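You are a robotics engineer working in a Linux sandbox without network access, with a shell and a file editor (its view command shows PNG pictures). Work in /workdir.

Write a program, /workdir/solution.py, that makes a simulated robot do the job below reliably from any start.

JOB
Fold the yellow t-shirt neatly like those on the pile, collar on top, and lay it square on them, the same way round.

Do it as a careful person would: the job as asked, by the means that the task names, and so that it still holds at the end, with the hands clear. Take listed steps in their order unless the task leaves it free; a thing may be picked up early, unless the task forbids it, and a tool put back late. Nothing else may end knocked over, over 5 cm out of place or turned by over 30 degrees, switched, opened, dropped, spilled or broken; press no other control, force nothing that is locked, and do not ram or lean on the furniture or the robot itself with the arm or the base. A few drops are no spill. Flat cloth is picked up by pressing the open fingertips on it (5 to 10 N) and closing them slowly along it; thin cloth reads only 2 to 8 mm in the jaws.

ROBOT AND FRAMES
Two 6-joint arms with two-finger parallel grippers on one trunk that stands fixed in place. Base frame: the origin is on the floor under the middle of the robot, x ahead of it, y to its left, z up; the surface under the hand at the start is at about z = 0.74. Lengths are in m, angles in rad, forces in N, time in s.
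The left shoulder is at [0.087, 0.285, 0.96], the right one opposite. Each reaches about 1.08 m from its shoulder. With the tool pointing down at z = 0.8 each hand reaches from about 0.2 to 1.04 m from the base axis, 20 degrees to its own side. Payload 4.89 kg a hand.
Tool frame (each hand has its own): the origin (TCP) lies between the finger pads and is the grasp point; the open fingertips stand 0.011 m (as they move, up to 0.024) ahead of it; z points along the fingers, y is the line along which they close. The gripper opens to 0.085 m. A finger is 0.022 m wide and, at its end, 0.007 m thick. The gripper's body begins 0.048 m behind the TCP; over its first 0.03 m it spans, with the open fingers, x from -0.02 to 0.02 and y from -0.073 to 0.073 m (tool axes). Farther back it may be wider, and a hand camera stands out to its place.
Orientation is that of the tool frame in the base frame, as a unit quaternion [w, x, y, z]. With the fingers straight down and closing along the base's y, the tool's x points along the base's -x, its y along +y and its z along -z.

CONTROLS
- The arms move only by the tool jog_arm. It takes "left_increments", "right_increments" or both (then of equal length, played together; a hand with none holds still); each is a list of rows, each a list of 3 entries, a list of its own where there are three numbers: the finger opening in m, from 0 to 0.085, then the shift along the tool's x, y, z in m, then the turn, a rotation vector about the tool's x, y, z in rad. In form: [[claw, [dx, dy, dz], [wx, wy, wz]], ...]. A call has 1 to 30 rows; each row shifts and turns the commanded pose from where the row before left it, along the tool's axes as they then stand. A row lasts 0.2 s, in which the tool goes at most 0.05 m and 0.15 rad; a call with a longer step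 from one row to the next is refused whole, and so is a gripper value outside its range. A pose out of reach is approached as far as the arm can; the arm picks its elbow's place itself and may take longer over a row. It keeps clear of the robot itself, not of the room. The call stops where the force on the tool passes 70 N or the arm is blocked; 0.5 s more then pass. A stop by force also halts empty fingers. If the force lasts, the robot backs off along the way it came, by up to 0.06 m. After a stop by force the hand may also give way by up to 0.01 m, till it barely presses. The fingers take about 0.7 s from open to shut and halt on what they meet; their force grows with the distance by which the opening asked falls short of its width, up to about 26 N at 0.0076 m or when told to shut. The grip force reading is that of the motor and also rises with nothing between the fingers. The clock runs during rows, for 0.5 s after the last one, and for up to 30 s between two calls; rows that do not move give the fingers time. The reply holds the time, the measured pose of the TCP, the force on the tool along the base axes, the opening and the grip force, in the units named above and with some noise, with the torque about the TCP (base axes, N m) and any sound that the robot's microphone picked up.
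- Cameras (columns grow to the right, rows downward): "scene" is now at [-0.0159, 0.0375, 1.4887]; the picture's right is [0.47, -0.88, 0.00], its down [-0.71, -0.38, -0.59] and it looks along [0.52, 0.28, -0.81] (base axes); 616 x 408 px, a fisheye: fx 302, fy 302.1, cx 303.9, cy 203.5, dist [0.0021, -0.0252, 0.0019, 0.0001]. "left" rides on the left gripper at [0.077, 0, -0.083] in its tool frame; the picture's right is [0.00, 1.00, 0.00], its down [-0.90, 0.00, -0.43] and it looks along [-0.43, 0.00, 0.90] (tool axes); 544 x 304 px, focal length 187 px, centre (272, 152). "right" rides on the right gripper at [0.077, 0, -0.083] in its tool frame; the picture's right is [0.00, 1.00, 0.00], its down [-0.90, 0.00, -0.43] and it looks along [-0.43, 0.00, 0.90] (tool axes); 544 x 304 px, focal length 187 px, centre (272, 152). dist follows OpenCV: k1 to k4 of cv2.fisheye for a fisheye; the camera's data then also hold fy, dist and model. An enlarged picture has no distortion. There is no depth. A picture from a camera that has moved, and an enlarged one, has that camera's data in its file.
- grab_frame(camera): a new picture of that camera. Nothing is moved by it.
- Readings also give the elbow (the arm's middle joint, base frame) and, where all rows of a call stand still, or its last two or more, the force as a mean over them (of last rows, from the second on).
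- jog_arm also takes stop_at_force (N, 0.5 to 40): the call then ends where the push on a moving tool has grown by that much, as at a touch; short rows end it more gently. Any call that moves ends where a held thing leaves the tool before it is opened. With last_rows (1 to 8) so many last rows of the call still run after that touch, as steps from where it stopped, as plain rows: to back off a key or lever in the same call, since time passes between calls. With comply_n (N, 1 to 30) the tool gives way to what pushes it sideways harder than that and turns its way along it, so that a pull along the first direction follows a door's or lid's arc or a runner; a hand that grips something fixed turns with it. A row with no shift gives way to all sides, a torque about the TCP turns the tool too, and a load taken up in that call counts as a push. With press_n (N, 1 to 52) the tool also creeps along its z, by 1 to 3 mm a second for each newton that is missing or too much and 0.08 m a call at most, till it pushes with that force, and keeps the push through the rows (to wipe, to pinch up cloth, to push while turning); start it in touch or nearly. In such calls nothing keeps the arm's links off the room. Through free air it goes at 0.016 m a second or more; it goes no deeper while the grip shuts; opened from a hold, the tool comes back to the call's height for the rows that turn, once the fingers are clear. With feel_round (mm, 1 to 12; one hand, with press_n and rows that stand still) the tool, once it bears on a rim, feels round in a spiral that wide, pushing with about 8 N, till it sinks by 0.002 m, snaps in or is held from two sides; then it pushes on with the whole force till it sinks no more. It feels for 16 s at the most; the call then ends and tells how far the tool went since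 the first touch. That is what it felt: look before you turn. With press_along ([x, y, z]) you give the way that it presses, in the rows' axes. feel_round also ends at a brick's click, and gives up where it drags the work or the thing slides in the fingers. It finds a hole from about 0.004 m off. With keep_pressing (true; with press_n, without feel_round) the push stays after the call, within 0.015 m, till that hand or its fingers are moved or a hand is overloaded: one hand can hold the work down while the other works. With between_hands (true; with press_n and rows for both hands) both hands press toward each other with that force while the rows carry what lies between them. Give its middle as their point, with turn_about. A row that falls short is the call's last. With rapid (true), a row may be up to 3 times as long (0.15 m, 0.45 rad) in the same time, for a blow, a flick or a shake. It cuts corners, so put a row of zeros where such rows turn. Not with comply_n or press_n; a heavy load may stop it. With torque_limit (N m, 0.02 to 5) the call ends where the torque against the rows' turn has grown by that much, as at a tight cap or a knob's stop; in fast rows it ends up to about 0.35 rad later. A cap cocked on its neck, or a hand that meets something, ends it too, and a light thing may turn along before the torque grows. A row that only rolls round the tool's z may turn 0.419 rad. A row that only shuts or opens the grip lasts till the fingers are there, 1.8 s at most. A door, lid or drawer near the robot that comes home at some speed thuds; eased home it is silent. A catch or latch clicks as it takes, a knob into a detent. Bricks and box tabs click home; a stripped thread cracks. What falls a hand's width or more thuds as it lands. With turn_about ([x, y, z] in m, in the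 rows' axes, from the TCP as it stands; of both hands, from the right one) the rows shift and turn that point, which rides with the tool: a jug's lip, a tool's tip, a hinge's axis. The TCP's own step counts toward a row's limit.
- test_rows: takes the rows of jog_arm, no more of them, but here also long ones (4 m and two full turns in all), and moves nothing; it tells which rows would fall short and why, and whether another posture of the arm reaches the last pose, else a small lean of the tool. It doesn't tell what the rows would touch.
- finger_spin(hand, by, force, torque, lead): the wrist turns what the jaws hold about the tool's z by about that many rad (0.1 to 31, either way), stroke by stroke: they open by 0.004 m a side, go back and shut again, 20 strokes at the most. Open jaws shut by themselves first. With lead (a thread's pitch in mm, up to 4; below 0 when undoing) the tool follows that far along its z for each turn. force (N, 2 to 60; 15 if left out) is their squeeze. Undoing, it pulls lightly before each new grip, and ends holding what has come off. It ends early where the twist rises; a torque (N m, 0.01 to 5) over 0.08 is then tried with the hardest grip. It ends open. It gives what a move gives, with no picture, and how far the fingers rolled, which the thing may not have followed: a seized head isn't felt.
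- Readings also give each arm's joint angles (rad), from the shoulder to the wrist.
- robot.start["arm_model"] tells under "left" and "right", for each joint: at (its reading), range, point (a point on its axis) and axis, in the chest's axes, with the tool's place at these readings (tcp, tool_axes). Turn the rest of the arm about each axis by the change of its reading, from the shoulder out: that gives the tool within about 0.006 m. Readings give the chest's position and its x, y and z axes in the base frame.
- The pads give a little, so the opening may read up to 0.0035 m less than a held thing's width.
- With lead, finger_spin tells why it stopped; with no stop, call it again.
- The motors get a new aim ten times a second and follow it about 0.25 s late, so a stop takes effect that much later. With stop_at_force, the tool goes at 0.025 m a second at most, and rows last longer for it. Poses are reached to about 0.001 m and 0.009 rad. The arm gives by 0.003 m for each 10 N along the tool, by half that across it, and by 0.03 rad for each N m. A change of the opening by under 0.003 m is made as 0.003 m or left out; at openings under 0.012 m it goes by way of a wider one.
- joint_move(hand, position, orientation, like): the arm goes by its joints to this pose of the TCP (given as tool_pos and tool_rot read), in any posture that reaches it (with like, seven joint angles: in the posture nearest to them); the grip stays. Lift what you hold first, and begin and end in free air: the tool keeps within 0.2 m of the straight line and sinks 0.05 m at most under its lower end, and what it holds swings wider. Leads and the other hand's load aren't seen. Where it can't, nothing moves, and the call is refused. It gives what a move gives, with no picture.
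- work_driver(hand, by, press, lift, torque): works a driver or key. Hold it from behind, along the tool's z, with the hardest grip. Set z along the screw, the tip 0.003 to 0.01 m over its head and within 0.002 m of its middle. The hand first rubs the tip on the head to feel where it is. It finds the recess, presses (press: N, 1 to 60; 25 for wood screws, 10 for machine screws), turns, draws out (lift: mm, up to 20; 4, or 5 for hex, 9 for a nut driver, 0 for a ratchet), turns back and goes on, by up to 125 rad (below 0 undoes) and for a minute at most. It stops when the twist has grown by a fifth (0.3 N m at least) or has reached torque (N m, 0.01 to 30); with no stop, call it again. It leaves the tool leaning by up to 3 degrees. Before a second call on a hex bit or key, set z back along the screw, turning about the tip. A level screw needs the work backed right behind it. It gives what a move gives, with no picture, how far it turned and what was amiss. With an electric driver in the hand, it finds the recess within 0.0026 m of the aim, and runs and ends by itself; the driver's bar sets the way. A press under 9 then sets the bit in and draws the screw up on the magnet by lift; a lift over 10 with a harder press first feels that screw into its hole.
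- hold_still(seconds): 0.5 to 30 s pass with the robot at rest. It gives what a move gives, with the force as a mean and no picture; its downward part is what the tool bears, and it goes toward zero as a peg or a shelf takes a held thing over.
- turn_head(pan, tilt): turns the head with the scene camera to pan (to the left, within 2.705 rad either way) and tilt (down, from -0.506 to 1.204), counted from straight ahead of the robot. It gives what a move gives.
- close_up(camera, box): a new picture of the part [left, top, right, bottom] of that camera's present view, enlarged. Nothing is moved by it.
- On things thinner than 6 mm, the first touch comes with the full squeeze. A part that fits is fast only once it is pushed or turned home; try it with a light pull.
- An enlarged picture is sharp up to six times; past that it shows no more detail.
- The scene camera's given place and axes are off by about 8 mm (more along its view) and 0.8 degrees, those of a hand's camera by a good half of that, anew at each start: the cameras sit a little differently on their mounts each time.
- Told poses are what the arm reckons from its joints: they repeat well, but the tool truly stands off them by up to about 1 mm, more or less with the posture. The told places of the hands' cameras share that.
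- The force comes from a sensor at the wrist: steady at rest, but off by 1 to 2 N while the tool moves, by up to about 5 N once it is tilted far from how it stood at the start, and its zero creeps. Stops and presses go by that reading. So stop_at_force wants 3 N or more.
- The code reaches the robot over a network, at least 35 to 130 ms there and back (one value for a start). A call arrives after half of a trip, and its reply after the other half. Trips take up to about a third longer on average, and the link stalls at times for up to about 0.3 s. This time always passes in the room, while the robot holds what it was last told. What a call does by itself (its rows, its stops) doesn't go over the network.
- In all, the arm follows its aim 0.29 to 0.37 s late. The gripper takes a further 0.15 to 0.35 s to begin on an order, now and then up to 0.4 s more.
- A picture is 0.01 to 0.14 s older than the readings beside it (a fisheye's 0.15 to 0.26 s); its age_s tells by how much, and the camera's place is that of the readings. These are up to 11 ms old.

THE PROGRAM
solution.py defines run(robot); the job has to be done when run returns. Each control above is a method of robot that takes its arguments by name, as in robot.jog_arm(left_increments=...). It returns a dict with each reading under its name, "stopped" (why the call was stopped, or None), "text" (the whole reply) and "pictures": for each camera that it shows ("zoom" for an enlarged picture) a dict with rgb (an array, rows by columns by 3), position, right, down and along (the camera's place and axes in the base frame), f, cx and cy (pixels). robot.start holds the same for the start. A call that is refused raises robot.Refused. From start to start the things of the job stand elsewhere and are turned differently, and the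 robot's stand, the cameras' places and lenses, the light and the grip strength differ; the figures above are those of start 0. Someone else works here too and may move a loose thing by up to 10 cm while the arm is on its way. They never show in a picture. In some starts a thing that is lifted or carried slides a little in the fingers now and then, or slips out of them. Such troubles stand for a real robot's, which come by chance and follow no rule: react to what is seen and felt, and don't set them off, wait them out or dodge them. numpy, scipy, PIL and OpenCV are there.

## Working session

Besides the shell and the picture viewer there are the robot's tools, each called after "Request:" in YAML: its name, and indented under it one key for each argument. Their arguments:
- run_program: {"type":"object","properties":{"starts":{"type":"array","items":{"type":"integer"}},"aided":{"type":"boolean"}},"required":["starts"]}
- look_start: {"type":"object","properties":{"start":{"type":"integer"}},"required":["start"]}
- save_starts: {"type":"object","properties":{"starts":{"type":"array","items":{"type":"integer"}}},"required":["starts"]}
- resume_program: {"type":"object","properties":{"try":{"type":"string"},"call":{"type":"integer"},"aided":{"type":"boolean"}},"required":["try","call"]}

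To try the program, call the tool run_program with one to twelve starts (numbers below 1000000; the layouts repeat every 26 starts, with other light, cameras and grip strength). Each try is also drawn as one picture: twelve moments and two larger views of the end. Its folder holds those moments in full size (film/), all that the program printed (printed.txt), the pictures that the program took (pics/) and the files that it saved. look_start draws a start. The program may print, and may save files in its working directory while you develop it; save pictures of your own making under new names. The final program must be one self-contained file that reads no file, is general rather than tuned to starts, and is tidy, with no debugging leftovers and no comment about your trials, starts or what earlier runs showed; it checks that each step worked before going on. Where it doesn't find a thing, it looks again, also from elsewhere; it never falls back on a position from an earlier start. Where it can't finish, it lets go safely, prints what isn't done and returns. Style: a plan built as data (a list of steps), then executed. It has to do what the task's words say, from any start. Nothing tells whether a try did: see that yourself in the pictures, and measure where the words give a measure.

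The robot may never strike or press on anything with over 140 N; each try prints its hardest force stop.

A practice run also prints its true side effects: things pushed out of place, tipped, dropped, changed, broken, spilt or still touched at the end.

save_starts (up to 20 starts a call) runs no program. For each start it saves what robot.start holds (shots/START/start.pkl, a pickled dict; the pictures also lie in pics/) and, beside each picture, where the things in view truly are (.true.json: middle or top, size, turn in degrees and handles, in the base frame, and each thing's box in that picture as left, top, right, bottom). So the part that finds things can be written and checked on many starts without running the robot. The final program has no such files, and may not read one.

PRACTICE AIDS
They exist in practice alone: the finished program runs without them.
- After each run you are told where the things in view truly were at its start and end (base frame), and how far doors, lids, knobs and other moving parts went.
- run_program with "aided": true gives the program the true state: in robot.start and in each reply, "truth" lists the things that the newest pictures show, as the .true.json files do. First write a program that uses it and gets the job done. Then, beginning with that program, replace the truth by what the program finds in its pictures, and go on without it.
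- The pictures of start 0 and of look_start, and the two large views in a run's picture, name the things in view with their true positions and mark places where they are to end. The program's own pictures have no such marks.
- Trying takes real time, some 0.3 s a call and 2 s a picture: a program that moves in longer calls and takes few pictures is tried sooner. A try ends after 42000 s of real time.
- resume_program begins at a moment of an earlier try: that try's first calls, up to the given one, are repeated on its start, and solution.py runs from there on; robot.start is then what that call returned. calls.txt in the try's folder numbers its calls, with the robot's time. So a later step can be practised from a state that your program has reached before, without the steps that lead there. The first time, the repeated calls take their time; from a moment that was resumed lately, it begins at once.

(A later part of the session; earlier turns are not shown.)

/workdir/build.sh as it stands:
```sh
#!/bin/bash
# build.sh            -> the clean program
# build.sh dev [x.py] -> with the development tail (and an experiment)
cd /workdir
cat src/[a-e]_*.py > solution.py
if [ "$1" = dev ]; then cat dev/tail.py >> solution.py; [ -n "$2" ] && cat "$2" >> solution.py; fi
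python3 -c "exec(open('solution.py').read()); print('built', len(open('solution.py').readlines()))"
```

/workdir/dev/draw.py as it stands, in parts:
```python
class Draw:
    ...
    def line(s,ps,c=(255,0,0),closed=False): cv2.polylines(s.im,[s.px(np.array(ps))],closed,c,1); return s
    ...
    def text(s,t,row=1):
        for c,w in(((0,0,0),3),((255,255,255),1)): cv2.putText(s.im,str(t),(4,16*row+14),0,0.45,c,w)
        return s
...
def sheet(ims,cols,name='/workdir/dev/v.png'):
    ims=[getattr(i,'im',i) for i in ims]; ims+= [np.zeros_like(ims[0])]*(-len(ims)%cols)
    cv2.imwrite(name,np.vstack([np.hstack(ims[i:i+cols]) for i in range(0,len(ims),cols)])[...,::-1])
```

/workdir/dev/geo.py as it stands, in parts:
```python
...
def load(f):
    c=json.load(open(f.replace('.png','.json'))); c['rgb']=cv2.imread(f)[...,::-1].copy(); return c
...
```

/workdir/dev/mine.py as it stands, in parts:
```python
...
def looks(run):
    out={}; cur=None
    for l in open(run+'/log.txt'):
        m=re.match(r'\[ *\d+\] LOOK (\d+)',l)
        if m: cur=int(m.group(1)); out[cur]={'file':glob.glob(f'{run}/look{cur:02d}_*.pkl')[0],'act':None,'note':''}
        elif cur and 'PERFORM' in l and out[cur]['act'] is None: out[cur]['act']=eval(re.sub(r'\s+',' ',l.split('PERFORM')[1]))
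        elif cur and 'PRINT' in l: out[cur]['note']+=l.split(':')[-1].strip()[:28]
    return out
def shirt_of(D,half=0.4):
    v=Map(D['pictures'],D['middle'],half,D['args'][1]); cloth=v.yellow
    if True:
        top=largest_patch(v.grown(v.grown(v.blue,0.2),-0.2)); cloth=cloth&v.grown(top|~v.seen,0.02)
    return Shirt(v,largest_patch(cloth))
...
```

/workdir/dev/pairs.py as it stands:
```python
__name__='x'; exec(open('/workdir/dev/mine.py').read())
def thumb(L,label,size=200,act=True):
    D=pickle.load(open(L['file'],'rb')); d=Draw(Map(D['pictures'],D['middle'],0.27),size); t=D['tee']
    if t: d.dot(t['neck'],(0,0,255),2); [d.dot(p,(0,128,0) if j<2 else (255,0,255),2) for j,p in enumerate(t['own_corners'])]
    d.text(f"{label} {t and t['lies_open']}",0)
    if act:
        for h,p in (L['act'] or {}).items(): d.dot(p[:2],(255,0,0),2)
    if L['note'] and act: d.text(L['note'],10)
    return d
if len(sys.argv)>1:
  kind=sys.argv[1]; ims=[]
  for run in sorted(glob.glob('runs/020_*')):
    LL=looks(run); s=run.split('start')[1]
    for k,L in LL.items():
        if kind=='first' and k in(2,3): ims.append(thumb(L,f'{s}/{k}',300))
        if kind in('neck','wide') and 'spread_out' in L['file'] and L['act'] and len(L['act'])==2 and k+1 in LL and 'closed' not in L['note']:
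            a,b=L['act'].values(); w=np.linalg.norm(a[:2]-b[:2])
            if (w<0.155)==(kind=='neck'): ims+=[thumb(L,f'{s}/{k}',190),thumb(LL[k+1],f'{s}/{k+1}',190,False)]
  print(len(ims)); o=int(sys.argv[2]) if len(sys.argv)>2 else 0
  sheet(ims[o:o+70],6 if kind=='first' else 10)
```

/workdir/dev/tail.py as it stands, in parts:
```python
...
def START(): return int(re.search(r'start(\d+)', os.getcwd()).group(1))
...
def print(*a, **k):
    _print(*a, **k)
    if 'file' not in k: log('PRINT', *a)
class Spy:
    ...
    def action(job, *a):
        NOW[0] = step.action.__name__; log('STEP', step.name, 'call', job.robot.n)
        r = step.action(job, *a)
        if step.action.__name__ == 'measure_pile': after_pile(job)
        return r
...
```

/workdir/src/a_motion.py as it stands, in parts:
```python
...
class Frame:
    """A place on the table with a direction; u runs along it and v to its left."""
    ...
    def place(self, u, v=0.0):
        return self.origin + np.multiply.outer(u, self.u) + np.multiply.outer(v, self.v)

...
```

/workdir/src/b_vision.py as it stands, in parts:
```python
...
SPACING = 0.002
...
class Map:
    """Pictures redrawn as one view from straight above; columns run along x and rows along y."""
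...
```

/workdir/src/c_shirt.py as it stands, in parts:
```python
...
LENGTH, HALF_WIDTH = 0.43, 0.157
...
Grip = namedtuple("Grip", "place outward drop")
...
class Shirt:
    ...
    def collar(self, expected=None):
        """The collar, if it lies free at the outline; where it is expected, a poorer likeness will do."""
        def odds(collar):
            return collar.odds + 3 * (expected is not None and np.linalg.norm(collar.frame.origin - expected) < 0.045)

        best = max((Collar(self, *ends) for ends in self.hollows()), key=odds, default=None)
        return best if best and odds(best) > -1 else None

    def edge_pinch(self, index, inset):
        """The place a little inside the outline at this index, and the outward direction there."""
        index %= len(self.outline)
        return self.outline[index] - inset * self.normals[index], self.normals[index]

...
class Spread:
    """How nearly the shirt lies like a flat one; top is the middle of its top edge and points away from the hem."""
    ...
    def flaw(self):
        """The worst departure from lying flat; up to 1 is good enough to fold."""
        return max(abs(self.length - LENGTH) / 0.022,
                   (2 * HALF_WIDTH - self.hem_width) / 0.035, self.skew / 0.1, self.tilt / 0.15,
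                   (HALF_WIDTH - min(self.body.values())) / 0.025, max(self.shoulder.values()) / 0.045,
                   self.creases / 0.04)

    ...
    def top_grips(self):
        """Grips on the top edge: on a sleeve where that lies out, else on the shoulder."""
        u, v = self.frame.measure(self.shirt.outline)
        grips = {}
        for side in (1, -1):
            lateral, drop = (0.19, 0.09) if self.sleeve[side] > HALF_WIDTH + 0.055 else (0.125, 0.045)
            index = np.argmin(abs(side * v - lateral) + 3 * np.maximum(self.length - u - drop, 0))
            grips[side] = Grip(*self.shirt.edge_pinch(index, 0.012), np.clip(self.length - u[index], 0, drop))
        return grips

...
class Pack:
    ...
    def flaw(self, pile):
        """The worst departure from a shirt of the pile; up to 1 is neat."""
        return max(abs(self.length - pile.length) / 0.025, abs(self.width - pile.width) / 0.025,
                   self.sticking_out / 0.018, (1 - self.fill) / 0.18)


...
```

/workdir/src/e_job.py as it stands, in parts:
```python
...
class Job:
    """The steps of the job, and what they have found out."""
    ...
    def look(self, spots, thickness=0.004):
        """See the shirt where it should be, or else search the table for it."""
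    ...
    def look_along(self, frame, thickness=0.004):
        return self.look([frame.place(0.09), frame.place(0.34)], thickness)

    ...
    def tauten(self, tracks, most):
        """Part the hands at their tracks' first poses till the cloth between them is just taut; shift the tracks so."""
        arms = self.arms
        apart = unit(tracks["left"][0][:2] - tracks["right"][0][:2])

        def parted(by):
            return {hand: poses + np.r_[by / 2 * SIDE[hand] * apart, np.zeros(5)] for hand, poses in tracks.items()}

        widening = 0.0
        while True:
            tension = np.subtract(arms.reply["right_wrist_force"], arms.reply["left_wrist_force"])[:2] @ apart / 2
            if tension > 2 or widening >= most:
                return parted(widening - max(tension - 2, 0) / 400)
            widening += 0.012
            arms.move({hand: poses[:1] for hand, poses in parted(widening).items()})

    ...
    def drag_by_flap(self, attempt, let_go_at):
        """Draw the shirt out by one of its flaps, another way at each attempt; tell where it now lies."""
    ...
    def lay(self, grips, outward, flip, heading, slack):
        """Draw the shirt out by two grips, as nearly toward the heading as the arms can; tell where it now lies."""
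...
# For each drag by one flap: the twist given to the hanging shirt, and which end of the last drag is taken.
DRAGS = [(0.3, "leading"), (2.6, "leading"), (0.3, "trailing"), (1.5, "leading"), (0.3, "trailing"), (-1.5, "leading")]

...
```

```bash
cd /workdir && python3 - <<'EOF'
import sys; sys.argv=['x']
exec(open('/workdir/dev/pairs.py').read())
ims=[]
for s in [26,28,31,33,38,40,41,50,36,45,47,29]:
    LL=looks(f'runs/022_start{s}')
    ims+=[thumb(LL[k],f'{s}/{k}',300) if k in LL else np.zeros((300,300,3),np.uint8) for k in (3,4)]
sheet(ims,6)
EOF
```

```text
(no output)
```

View /workdir/dev/v.png

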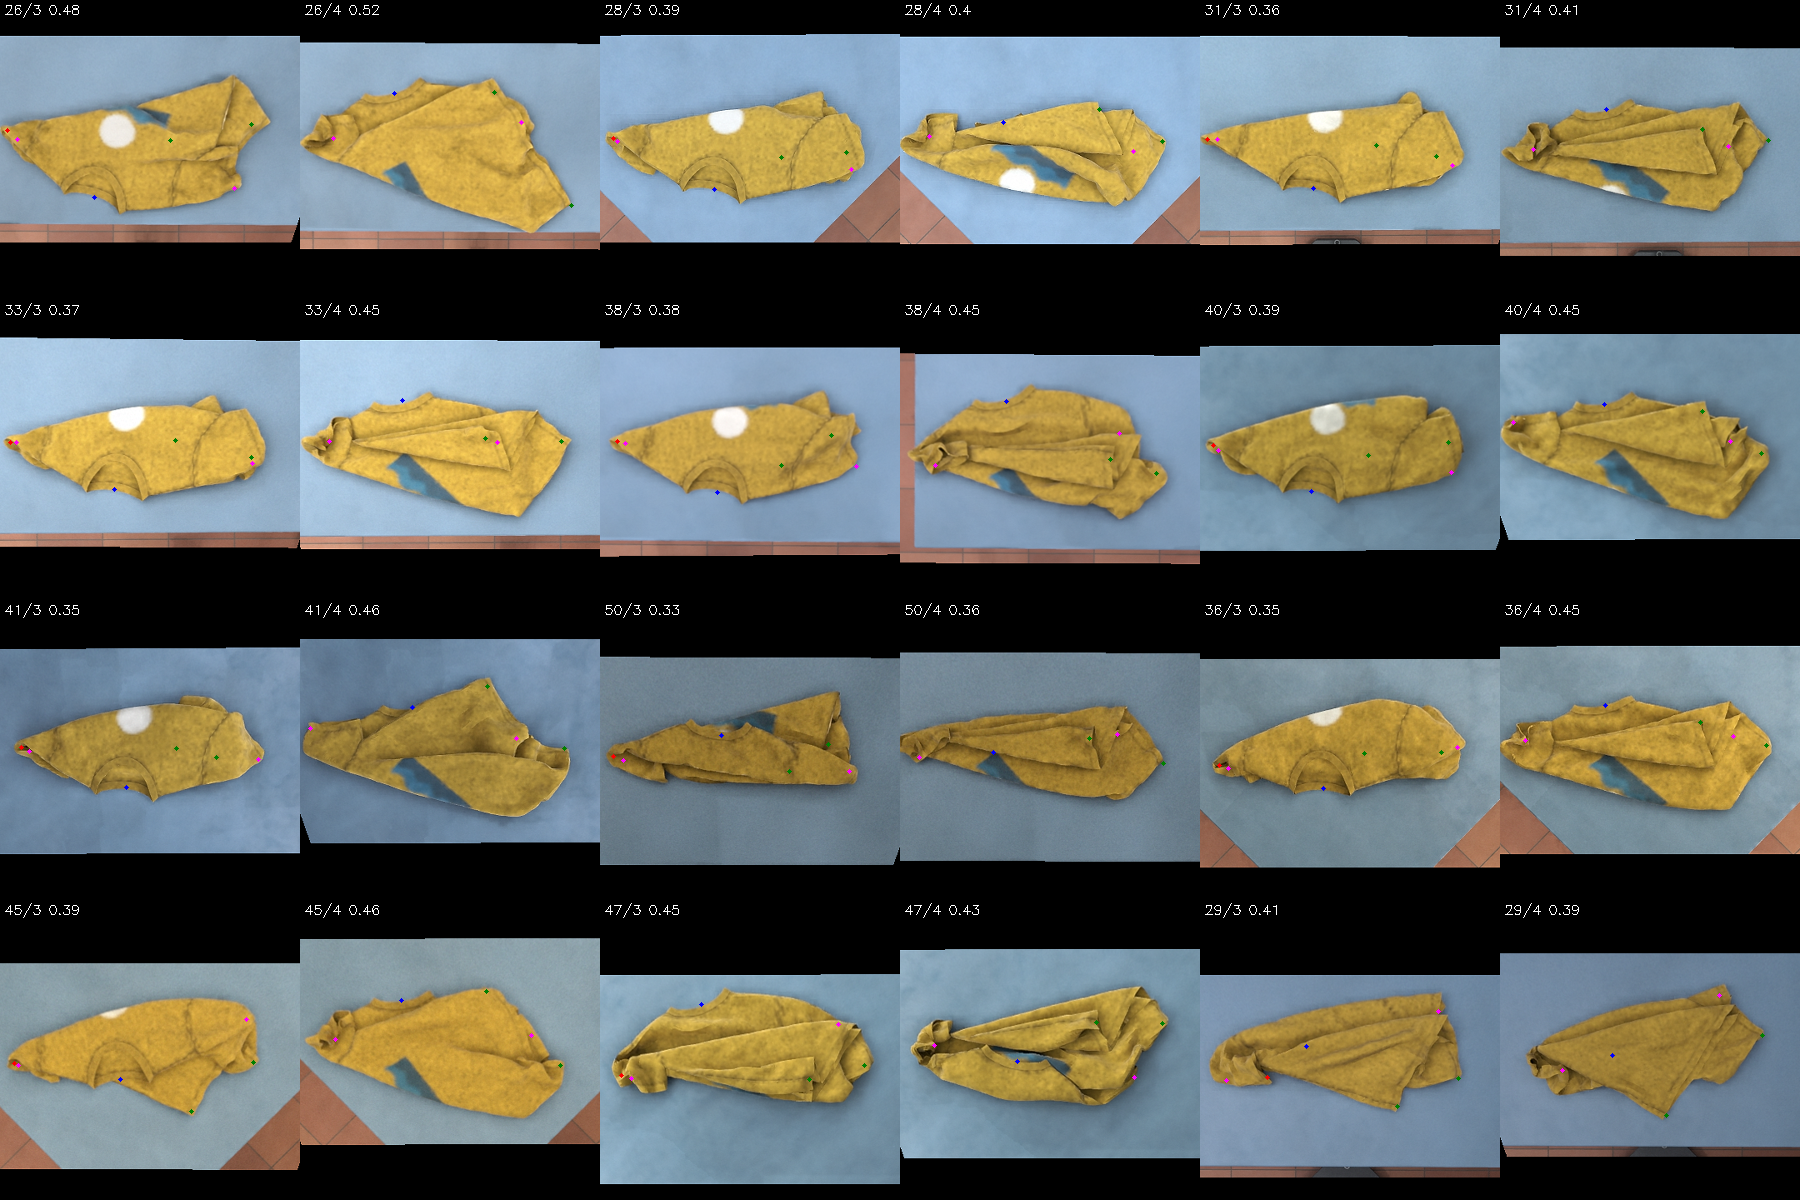

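```bash
cd /workdir && python3 - <<'EOF'
__name__='x'; exec(open('/workdir/dev/mine.py').read())
ims=[]
for f in ('26/05','27/06','27/08','28/05','36/05','45/05','45/07','47/05'):
    a,b=f.split('/'); D=pickle.load(open(glob.glob(f'runs/021_start{a}/look{b}_*')[0],'rb')); s=shirt_of(D); C=s.collar(); S=Spread(s,C.frame)
    print(f,round(C.odds,1),{k:(round(float(v),3) if np.isscalar(v) else np.array(list(v.values()))) for k,v in vars(S).items() if k not in('shirt','corners','frame','drawn_out')},round(S.flaw(),2))
    ims.append(Draw(Map(D['pictures'],D['middle'],0.26),470).text(f))
sheet(ims,4)
EOF
awk '/LOOK 4 /{f=1} /LOOK 5 /{f=0} f' runs/021_start45/log.txt | grep -E '#|PERFORM|LAY' | cut -c1-260
```

```text
26/05 3.4 {'length': 0.395, 'hem_width': 0.274, 'skew': 0.125, 'tilt': 0.02, 'body': array([0.129, 0.132]), 'sleeve': array([0.211, 0.157]), 'shoulder': array([0.021, 0.027]), 'creases': 0.011} 1.59
27/06 2.6 {'length': 0.409, 'hem_width': 0.27, 'skew': 0.041, 'tilt': 0.112, 'body': array([0.136, 0.149]), 'sleeve': array([0.192, 0.197]), 'shoulder': array([0.026, 0.023]), 'creases': 0.004} 1.27
27/08 2.0 {'length': 0.394, 'hem_width': 0.281, 'skew': 0.029, 'tilt': 0.099, 'body': array([0.134, 0.153]), 'sleeve': array([0.198, 0.204]), 'shoulder': array([0.017, 0.014]), 'creases': 0.019} 1.65
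28/05 3.5 {'length': 0.424, 'hem_width': 0.291, 'skew': 0.039, 'tilt': 0.089, 'body': array([0.16 , 0.152]), 'sleeve': array([0.211, 0.195]), 'shoulder': array([0.021, 0.03 ]), 'creases': 0.012} 0.68
36/05 3.9 {'length': 0.414, 'hem_width': 0.25, 'skew': 0.097, 'tilt': 0.06, 'body': array([0.128, 0.127]), 'sleeve': array([0.16 , 0.198]), 'shoulder': array([0.034, 0.023]), 'creases': 0.027} 1.82
45/05 3.9 {'length': 0.405, 'hem_width': 0.255, 'skew': 0.089, 'tilt': 0.096, 'body': array([0.142, 0.133]), 'sleeve': array([0.171, 0.164]), 'shoulder': array([0.023, 0.035]), 'creases': 0.007} 1.69
45/07 4.2 {'length': 0.399, 'hem_width': 0.262, 'skew': 0.082, 'tilt': 0.114, 'body': array([0.144, 0.137]), 'sleeve': array([0.176, 0.183]), 'shoulder': array([0.025, 0.033]), 'creases': 0.003} 1.48
47/05 4.3 {'length': 0.415, 'hem_width': 0.277, 'skew': 0.096, 'tilt': 0.055, 'body': array([0.146, 0.144]), 'sleeve': array([0.213, 0.156]), 'shoulder': array([0.022, 0.045]), 'creases': 0.022} 1.05
[ 1104] LAY {1: Grip(place=array([0.532, 0.036]), outward=array([-0.594, -0.804]), drop=np.float64(0.04495585118085332)), -1: Grip(place=array([0.53, 0.24]), outward=array([-0.668,  0.744]), drop=np.float64(0.04492651418930632))} [-1.    -0.014] -1 0
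[ 1104] PERFORM {'right': array([0.532, 0.036, 0.76 , 2.505, 0.   , 0.   , 0.03 ]), 'left': array([0.53 , 0.24 , 0.76 , 0.732, 0.   , 0.   , 0.03 ])}
[ 1117]   #31 t=63.9 l:[0.529 0.24  0.894] F[0.1, -0.1, 0.7] w0.0295 r:[0.533 0.035 0.893] F[0.0, 0.3, -0.3] w0.0304 
[ 1340]   #33 t=70.8 l:[0.531 0.24  0.767] F[-0.8, 0.5, 6.9] w0.0032 r:[0.534 0.037 0.767] F[0.9, 1.5, 6.0] w0.0036 
[ 1447]   #34 t=75.0 l:[0.479 0.252 1.19 ] F[-0.3, -0.3, 0.1] w0.0032 r:[0.479 0.045 1.189] F[0.2, 0.5, -1.2] w0.0036 
[ 1471]   #35 t=76.1 l:[0.481 0.258 1.188] F[0.0, -1.6, -0.5] w0.0032 r:[0.48  0.042 1.189] F[-0.2, 1.6, -1.1] w0.0036 
[ 1499]   #36 t=76.9 l:[0.48  0.264 1.19 ] F[0.4, -2.5, 0.1] w0.0032 r:[0.48  0.036 1.189] F[0.4, 3.5, -0.4] w0.0036 
[ 1636]   #37 t=82.1 l:[0.878 0.263 0.894] F[0.3, 0.2, -0.1] w0.0252 r:[0.874 0.034 0.894] F[-0.1, 0.3, -0.1] w0.0245 
[ 1649]   #38 t=87.0 l:[0.571 0.15  1.112] F[0.2, 0.1, 0.2] w0.0851 r:[ 0.361 -0.31   1.026] F[0.0, 0.8, -0.3] w0.0245 
[ 1655]   #40 t=89.1 l:[0.821 0.152 1.113] F[0.2, 0.1, -0.3] w0.0851 r:[ 0.362 -0.31   1.026] F[0.1, 0.0, -0.8] w0.0245 
```

View /workdir/dev/v.png

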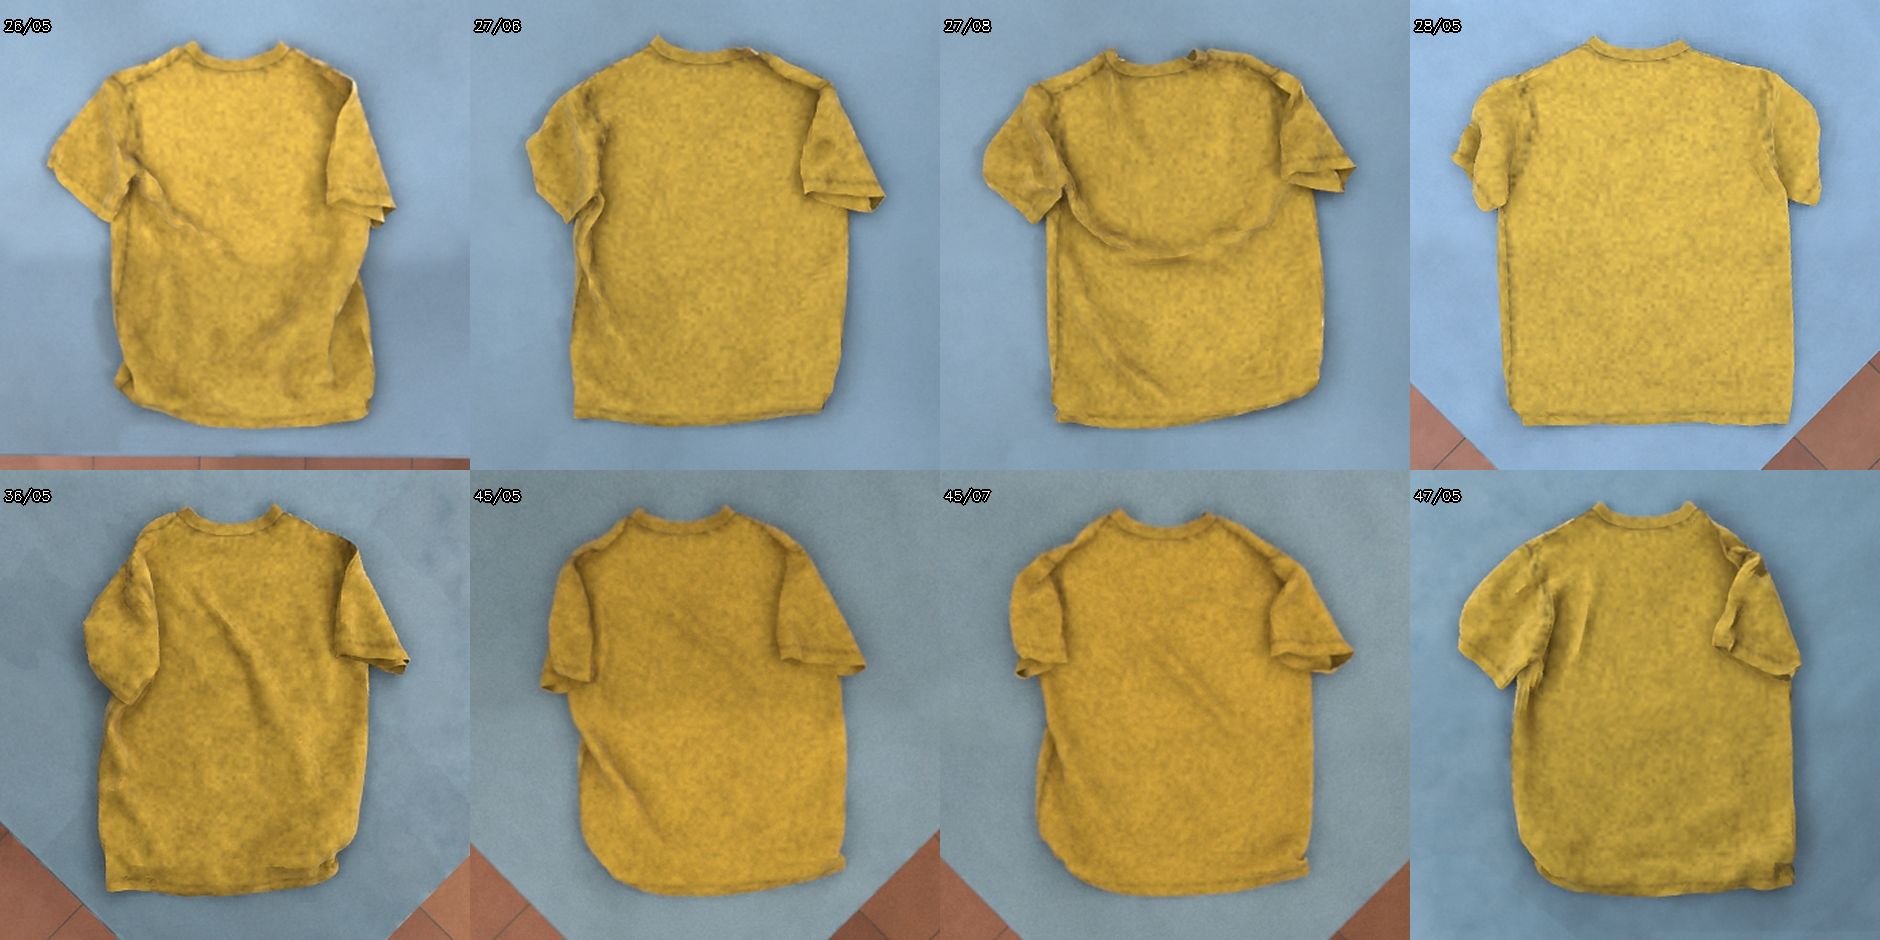

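```bash
cd /workdir && python3 - <<'EOF'
p='src/c_shirt.py'; s=open(p).read()
s=s.replace("(0.19, 0.09) if self.sleeve[side] > HALF_WIDTH + 0.055 else (0.125, 0.045)","(0.18, 0.065) if self.sleeve[side] > HALF_WIDTH + 0.03 else (0.135, 0.05)")
open(p,'w').write(s)
p='src/e_job.py'; s=open(p).read()
s=s.replace('if tension > 2 or widening >= most:','if tension > 2.5 or widening >= most:').replace('max(tension - 2, 0)','max(tension - 3, 0)')
s=s.replace('DRAGS = [(0.3, "leading")','DRAGS = [(-0.3, "leading")')
open(p,'w').write(s)
EOF
cat > dev/e4.py <<'EOF'
PLAN = PLAN[:3]
def main(robot):
    run_, flip = {26:(0.09,-1), 28:(0.09,-1), 31:(0.09,-1), 33:(0.09,-1), 38:(0.13,-1), 40:(0.13,-1), 41:(0.13,-1), 50:(0.13,-1), 36:(0.03,-1), 45:(0.03,-1), 47:(0.06,-1), 29:(0.11,1)}[START()]
    job = Job(robot)
    for s in PLAN: s.action(job)
    NOW[0] = 'spread'
    job.look([job.room.shirt]); line = job.drag_by_flap(0, None)
    c = job.look([line.place(0.22)]).collar()
    if not c: return
    if not c.face_up: flip = 1
    grips = {side: Grip(*job.shirt.edge_pinch(end + side * round(run_ / SPACING), 0.012), 0.5 * run_) for side, end in c.ends.items()}
    lies = job.lay(grips, c.frame.u, flip, np.pi * (c.face_up and flip == 1), 0.05)
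    for k in range(3):
        top = Frame(lies.place(LENGTH), lies.u)
        c = job.look_along(lies).collar(top.origin); sp = Spread(job.shirt, c.frame if c else top)
        if k == 2 or not sp.drawn_out: return
        lies = job.lay(sp.top_grips(), sp.frame.u, -1 if job.shirt.disc.any() else 1, 0, 0.07)
EOF
./build.sh dev dev/e4.py
```

```text
built 1271
```

Request:
run_program:
  starts: [26,28,31,33,38,40,41,50,36,45,47,29]
  aided: true

```text
start 26: the program ran to its end; ended at 69 s after 30 calls; force stops 0; side effects: none; picture: runs/023_start26/film.png
truly, at the start (base frame, m): yellow t-shirt middle [0.766, 0.18, 0.774], its own corners (two of the hem, then the upper outer ends) [[0.749, 0.148, 0.741], [0.75, 0.207, 0.741], [0.722, 0.27, 0.741], [0.817, 0.136, 0.741]], the middle of its top edge [0.763, 0.211, 0.803], 18% lying open
truly, at the end (base frame, m): yellow t-shirt middle [0.779, 0.003, 0.748], its own corners (two of the hem, then the upper outer ends) [[0.54, -0.092, 0.748], [0.663, 0.163, 0.746], [0.878, 0.159, 0.776], [0.824, -0.177, 0.741]], the middle of its top edge [0.939, 0.0, 0.742], 74% lying open

start 28: the program ran to its end; ended at 58 s after 30 calls; force stops 0; side effects: none; picture: runs/023_start28/film.png
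truly, at the start (base frame, m): yellow t-shirt middle [0.696, -0.197, 0.774], its own corners (two of the hem, then the upper outer ends) [[0.702, -0.233, 0.741], [0.667, -0.185, 0.741], [0.606, -0.153, 0.741], [0.763, -0.201, 0.741]], the middle of its top edge [0.675, -0.175, 0.803], 17% lying open
truly, at the end (base frame, m): yellow t-shirt middle [0.773, -0.109, 0.749], its own corners (two of the hem, then the upper outer ends) [[0.696, -0.242, 0.749], [0.572, -0.059, 0.742], [0.812, 0.106, 0.741], [0.783, -0.3, 0.741]], the middle of its top edge [0.891, -0.078, 0.742], 62% lying open

start 31: the program ran to its end; ended at 37 s after 19 calls; force stops 0; side effects: none; picture: runs/023_start31/film.png
truly, at the start (base frame, m): yellow t-shirt middle [0.656, -0.02, 0.774], its own corners (two of the hem, then the upper outer ends) [[0.635, -0.051, 0.741], [0.642, 0.008, 0.741], [0.62, 0.073, 0.741], [0.702, -0.069, 0.741]], the middle of its top edge [0.655, 0.01, 0.803], 18% lying open
truly, at the end (base frame, m): yellow t-shirt middle [0.553, -0.03, 0.756], its own corners (two of the hem, then the upper outer ends) [[0.571, -0.194, 0.742], [0.559, -0.075, 0.744], [0.573, 0.206, 0.741], [0.473, -0.178, 0.744]], the middle of its top edge [0.525, 0.052, 0.742], 34% lying open

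start 33: the program ran to its end; ended at 62 s after 30 calls; force stops 0; side effects: none; picture: runs/023_start33/film.png
truly, at the start (base frame, m): yellow t-shirt middle [0.717, 0.376, 0.774], its own corners (two of the hem, then the upper outer ends) [[0.691, 0.35, 0.741], [0.709, 0.406, 0.741], [0.699, 0.474, 0.741], [0.753, 0.319, 0.741]], the middle of its top edge [0.722, 0.406, 0.803], 18% lying open
truly, at the end (base frame, m): yellow t-shirt middle [0.788, 0.131, 0.747], its own corners (two of the hem, then the upper outer ends) [[0.55, 0.018, 0.746], [0.679, 0.279, 0.75], [0.865, 0.302, 0.767], [0.869, -0.095, 0.752]], the middle of its top edge [0.947, 0.139, 0.742], 76% lying open; folded red t-shirt middle [0.695, -0.315, 0.771], turned -89.0 degrees; folded teal t-shirt middle [0.705, -0.311, 0.75], turned -91.0 degrees

start 38: the program ran to its end; ended at 69 s after 32 calls; force stops 0; side effects: none; picture: runs/023_start38/film.png
truly, at the start (base frame, m): yellow t-shirt middle [0.701, -0.233, 0.774], its own corners (two of the hem, then the upper outer ends) [[0.683, -0.265, 0.741], [0.684, -0.206, 0.741], [0.656, -0.143, 0.741], [0.751, -0.277, 0.741]], the middle of its top edge [0.697, -0.202, 0.803], 18% lying open
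truly, at the end (base frame, m): yellow t-shirt middle [0.841, -0.227, 0.748], its own corners (two of the hem, then the upper outer ends) [[0.736, -0.364, 0.742], [0.755, -0.278, 0.753], [0.882, 0.007, 0.749], [0.879, -0.432, 0.745]], the middle of its top edge [0.976, -0.199, 0.742], 59% lying open

start 40: the simulator could not run this start; take another

start 41: the program ran to its end; ended at 110 s after 53 calls; force stops 0; side effects: none; picture: runs/023_start41/film.png
truly, at the start (base frame, m): yellow t-shirt middle [0.46, 0.12, 0.774], its own corners (two of the hem, then the upper outer ends) [[0.451, 0.084, 0.741], [0.438, 0.142, 0.741], [0.396, 0.197, 0.741], [0.52, 0.089, 0.741]], the middle of its top edge [0.45, 0.149, 0.803], 17% lying open
truly, at the end (base frame, m): yellow t-shirt middle [0.593, -0.015, 0.744], its own corners (two of the hem, then the upper outer ends) [[0.362, -0.159, 0.742], [0.381, 0.149, 0.742], [0.696, 0.203, 0.756], [0.682, -0.251, 0.741]], the middle of its top edge [0.781, -0.021, 0.742], 94% lying open; folded red t-shirt middle [0.445, -0.565, 0.771], turned -89.0 degrees; folded teal t-shirt middle [0.455, -0.561, 0.75], turned -91.0 degrees

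start 50: the program ran to its end; ended at 68 s after 36 calls; force stops 0; side effects: none; picture: runs/023_start50/film.png
truly, at the start (base frame, m): yellow t-shirt middle [0.463, -0.004, 0.774], its own corners (two of the hem, then the upper outer ends) [[0.44, -0.033, 0.741], [0.452, 0.026, 0.741], [0.435, 0.092, 0.741], [0.504, -0.056, 0.741]], the middle of its top edge [0.465, 0.027, 0.803], 17% lying open
truly, at the end (base frame, m): yellow t-shirt middle [0.596, -0.034, 0.745], its own corners (two of the hem, then the upper outer ends) [[0.389, -0.157, 0.745], [0.392, 0.111, 0.742], [0.704, 0.177, 0.753], [0.693, -0.27, 0.75]], the middle of its top edge [0.749, -0.04, 0.773], 87% lying open; folded red t-shirt middle [0.395, -0.615, 0.771], turned -89.0 degrees; folded teal t-shirt middle [0.405, -0.611, 0.75], turned -91.0 degrees

start 36: the program ran to its end; ended at 112 s after 54 calls; force stops 0; side effects: none; picture: runs/023_start36/film.png
truly, at the start (base frame, m): yellow t-shirt middle [0.705, -0.101, 0.774], its own corners (two of the hem, then the upper outer ends) [[0.711, -0.137, 0.741], [0.675, -0.089, 0.741], [0.615, -0.058, 0.741], [0.772, -0.104, 0.741]], the middle of its top edge [0.684, -0.079, 0.803], 17% lying open
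truly, at the end (base frame, m): yellow t-shirt middle [0.721, -0.011, 0.744], its own corners (two of the hem, then the upper outer ends) [[0.5, -0.158, 0.751], [0.506, 0.14, 0.742], [0.822, 0.216, 0.749], [0.775, -0.222, 0.75]], the middle of its top edge [0.913, -0.017, 0.742], 93% lying open

start 45: the program ran to its end; ended at 118 s after 54 calls; force stops 0; side effects: none; picture: runs/023_start45/film.png
truly, at the start (base frame, m): yellow t-shirt middle [0.676, -0.003, 0.774], its own corners (two of the hem, then the upper outer ends) [[0.677, -0.04, 0.741], [0.648, 0.012, 0.741], [0.593, 0.052, 0.741], [0.742, -0.016, 0.741]], the middle of its top edge [0.658, 0.022, 0.803], 17% lying open
truly, at the end (base frame, m): yellow t-shirt middle [0.706, 0.144, 0.744], its own corners (two of the hem, then the upper outer ends) [[0.485, -0.011, 0.742], [0.492, 0.282, 0.749], [0.811, 0.383, 0.747], [0.769, -0.011, 0.764]], the middle of its top edge [0.896, 0.145, 0.742], 94% lying open

start 47: the program ran to its end; ended at 44 s after 20 calls; force stops 0; side effects: none; picture: runs/023_start47/film.png
truly, at the start (base frame, m): yellow t-shirt middle [0.649, 0.107, 0.774], its own corners (two of the hem, then the upper outer ends) [[0.666, 0.139, 0.741], [0.665, 0.08, 0.741], [0.693, 0.017, 0.741], [0.598, 0.151, 0.741]], the middle of its top edge [0.652, 0.076, 0.803], 18% lying open
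truly, at the end (base frame, m): yellow t-shirt middle [0.483, -0.027, 0.754], its own corners (two of the hem, then the upper outer ends) [[0.451, -0.248, 0.742], [0.448, -0.059, 0.743], [0.477, 0.213, 0.749], [0.552, -0.203, 0.741]], the middle of its top edge [0.563, 0.045, 0.742], 43% lying open

start 29: the simulator could not run this start; take another
```

```bash
cd /workdir && python3 - <<'EOF'
import sys; sys.argv=['x']
exec(open('/workdir/dev/pairs.py').read())
ims=[]
for s in [26,28,31,33,38,40,41,50,36,45,47,29]:
    LL=looks(f'runs/023_start{s}')
    ims+=[thumb(LL[k],f'{s}/{k}',236) if k in LL else np.zeros((236,236,3),np.uint8) for k in (3,4,5,6)]
sheet(ims,8)
EOF
```

```text
(no output)
```

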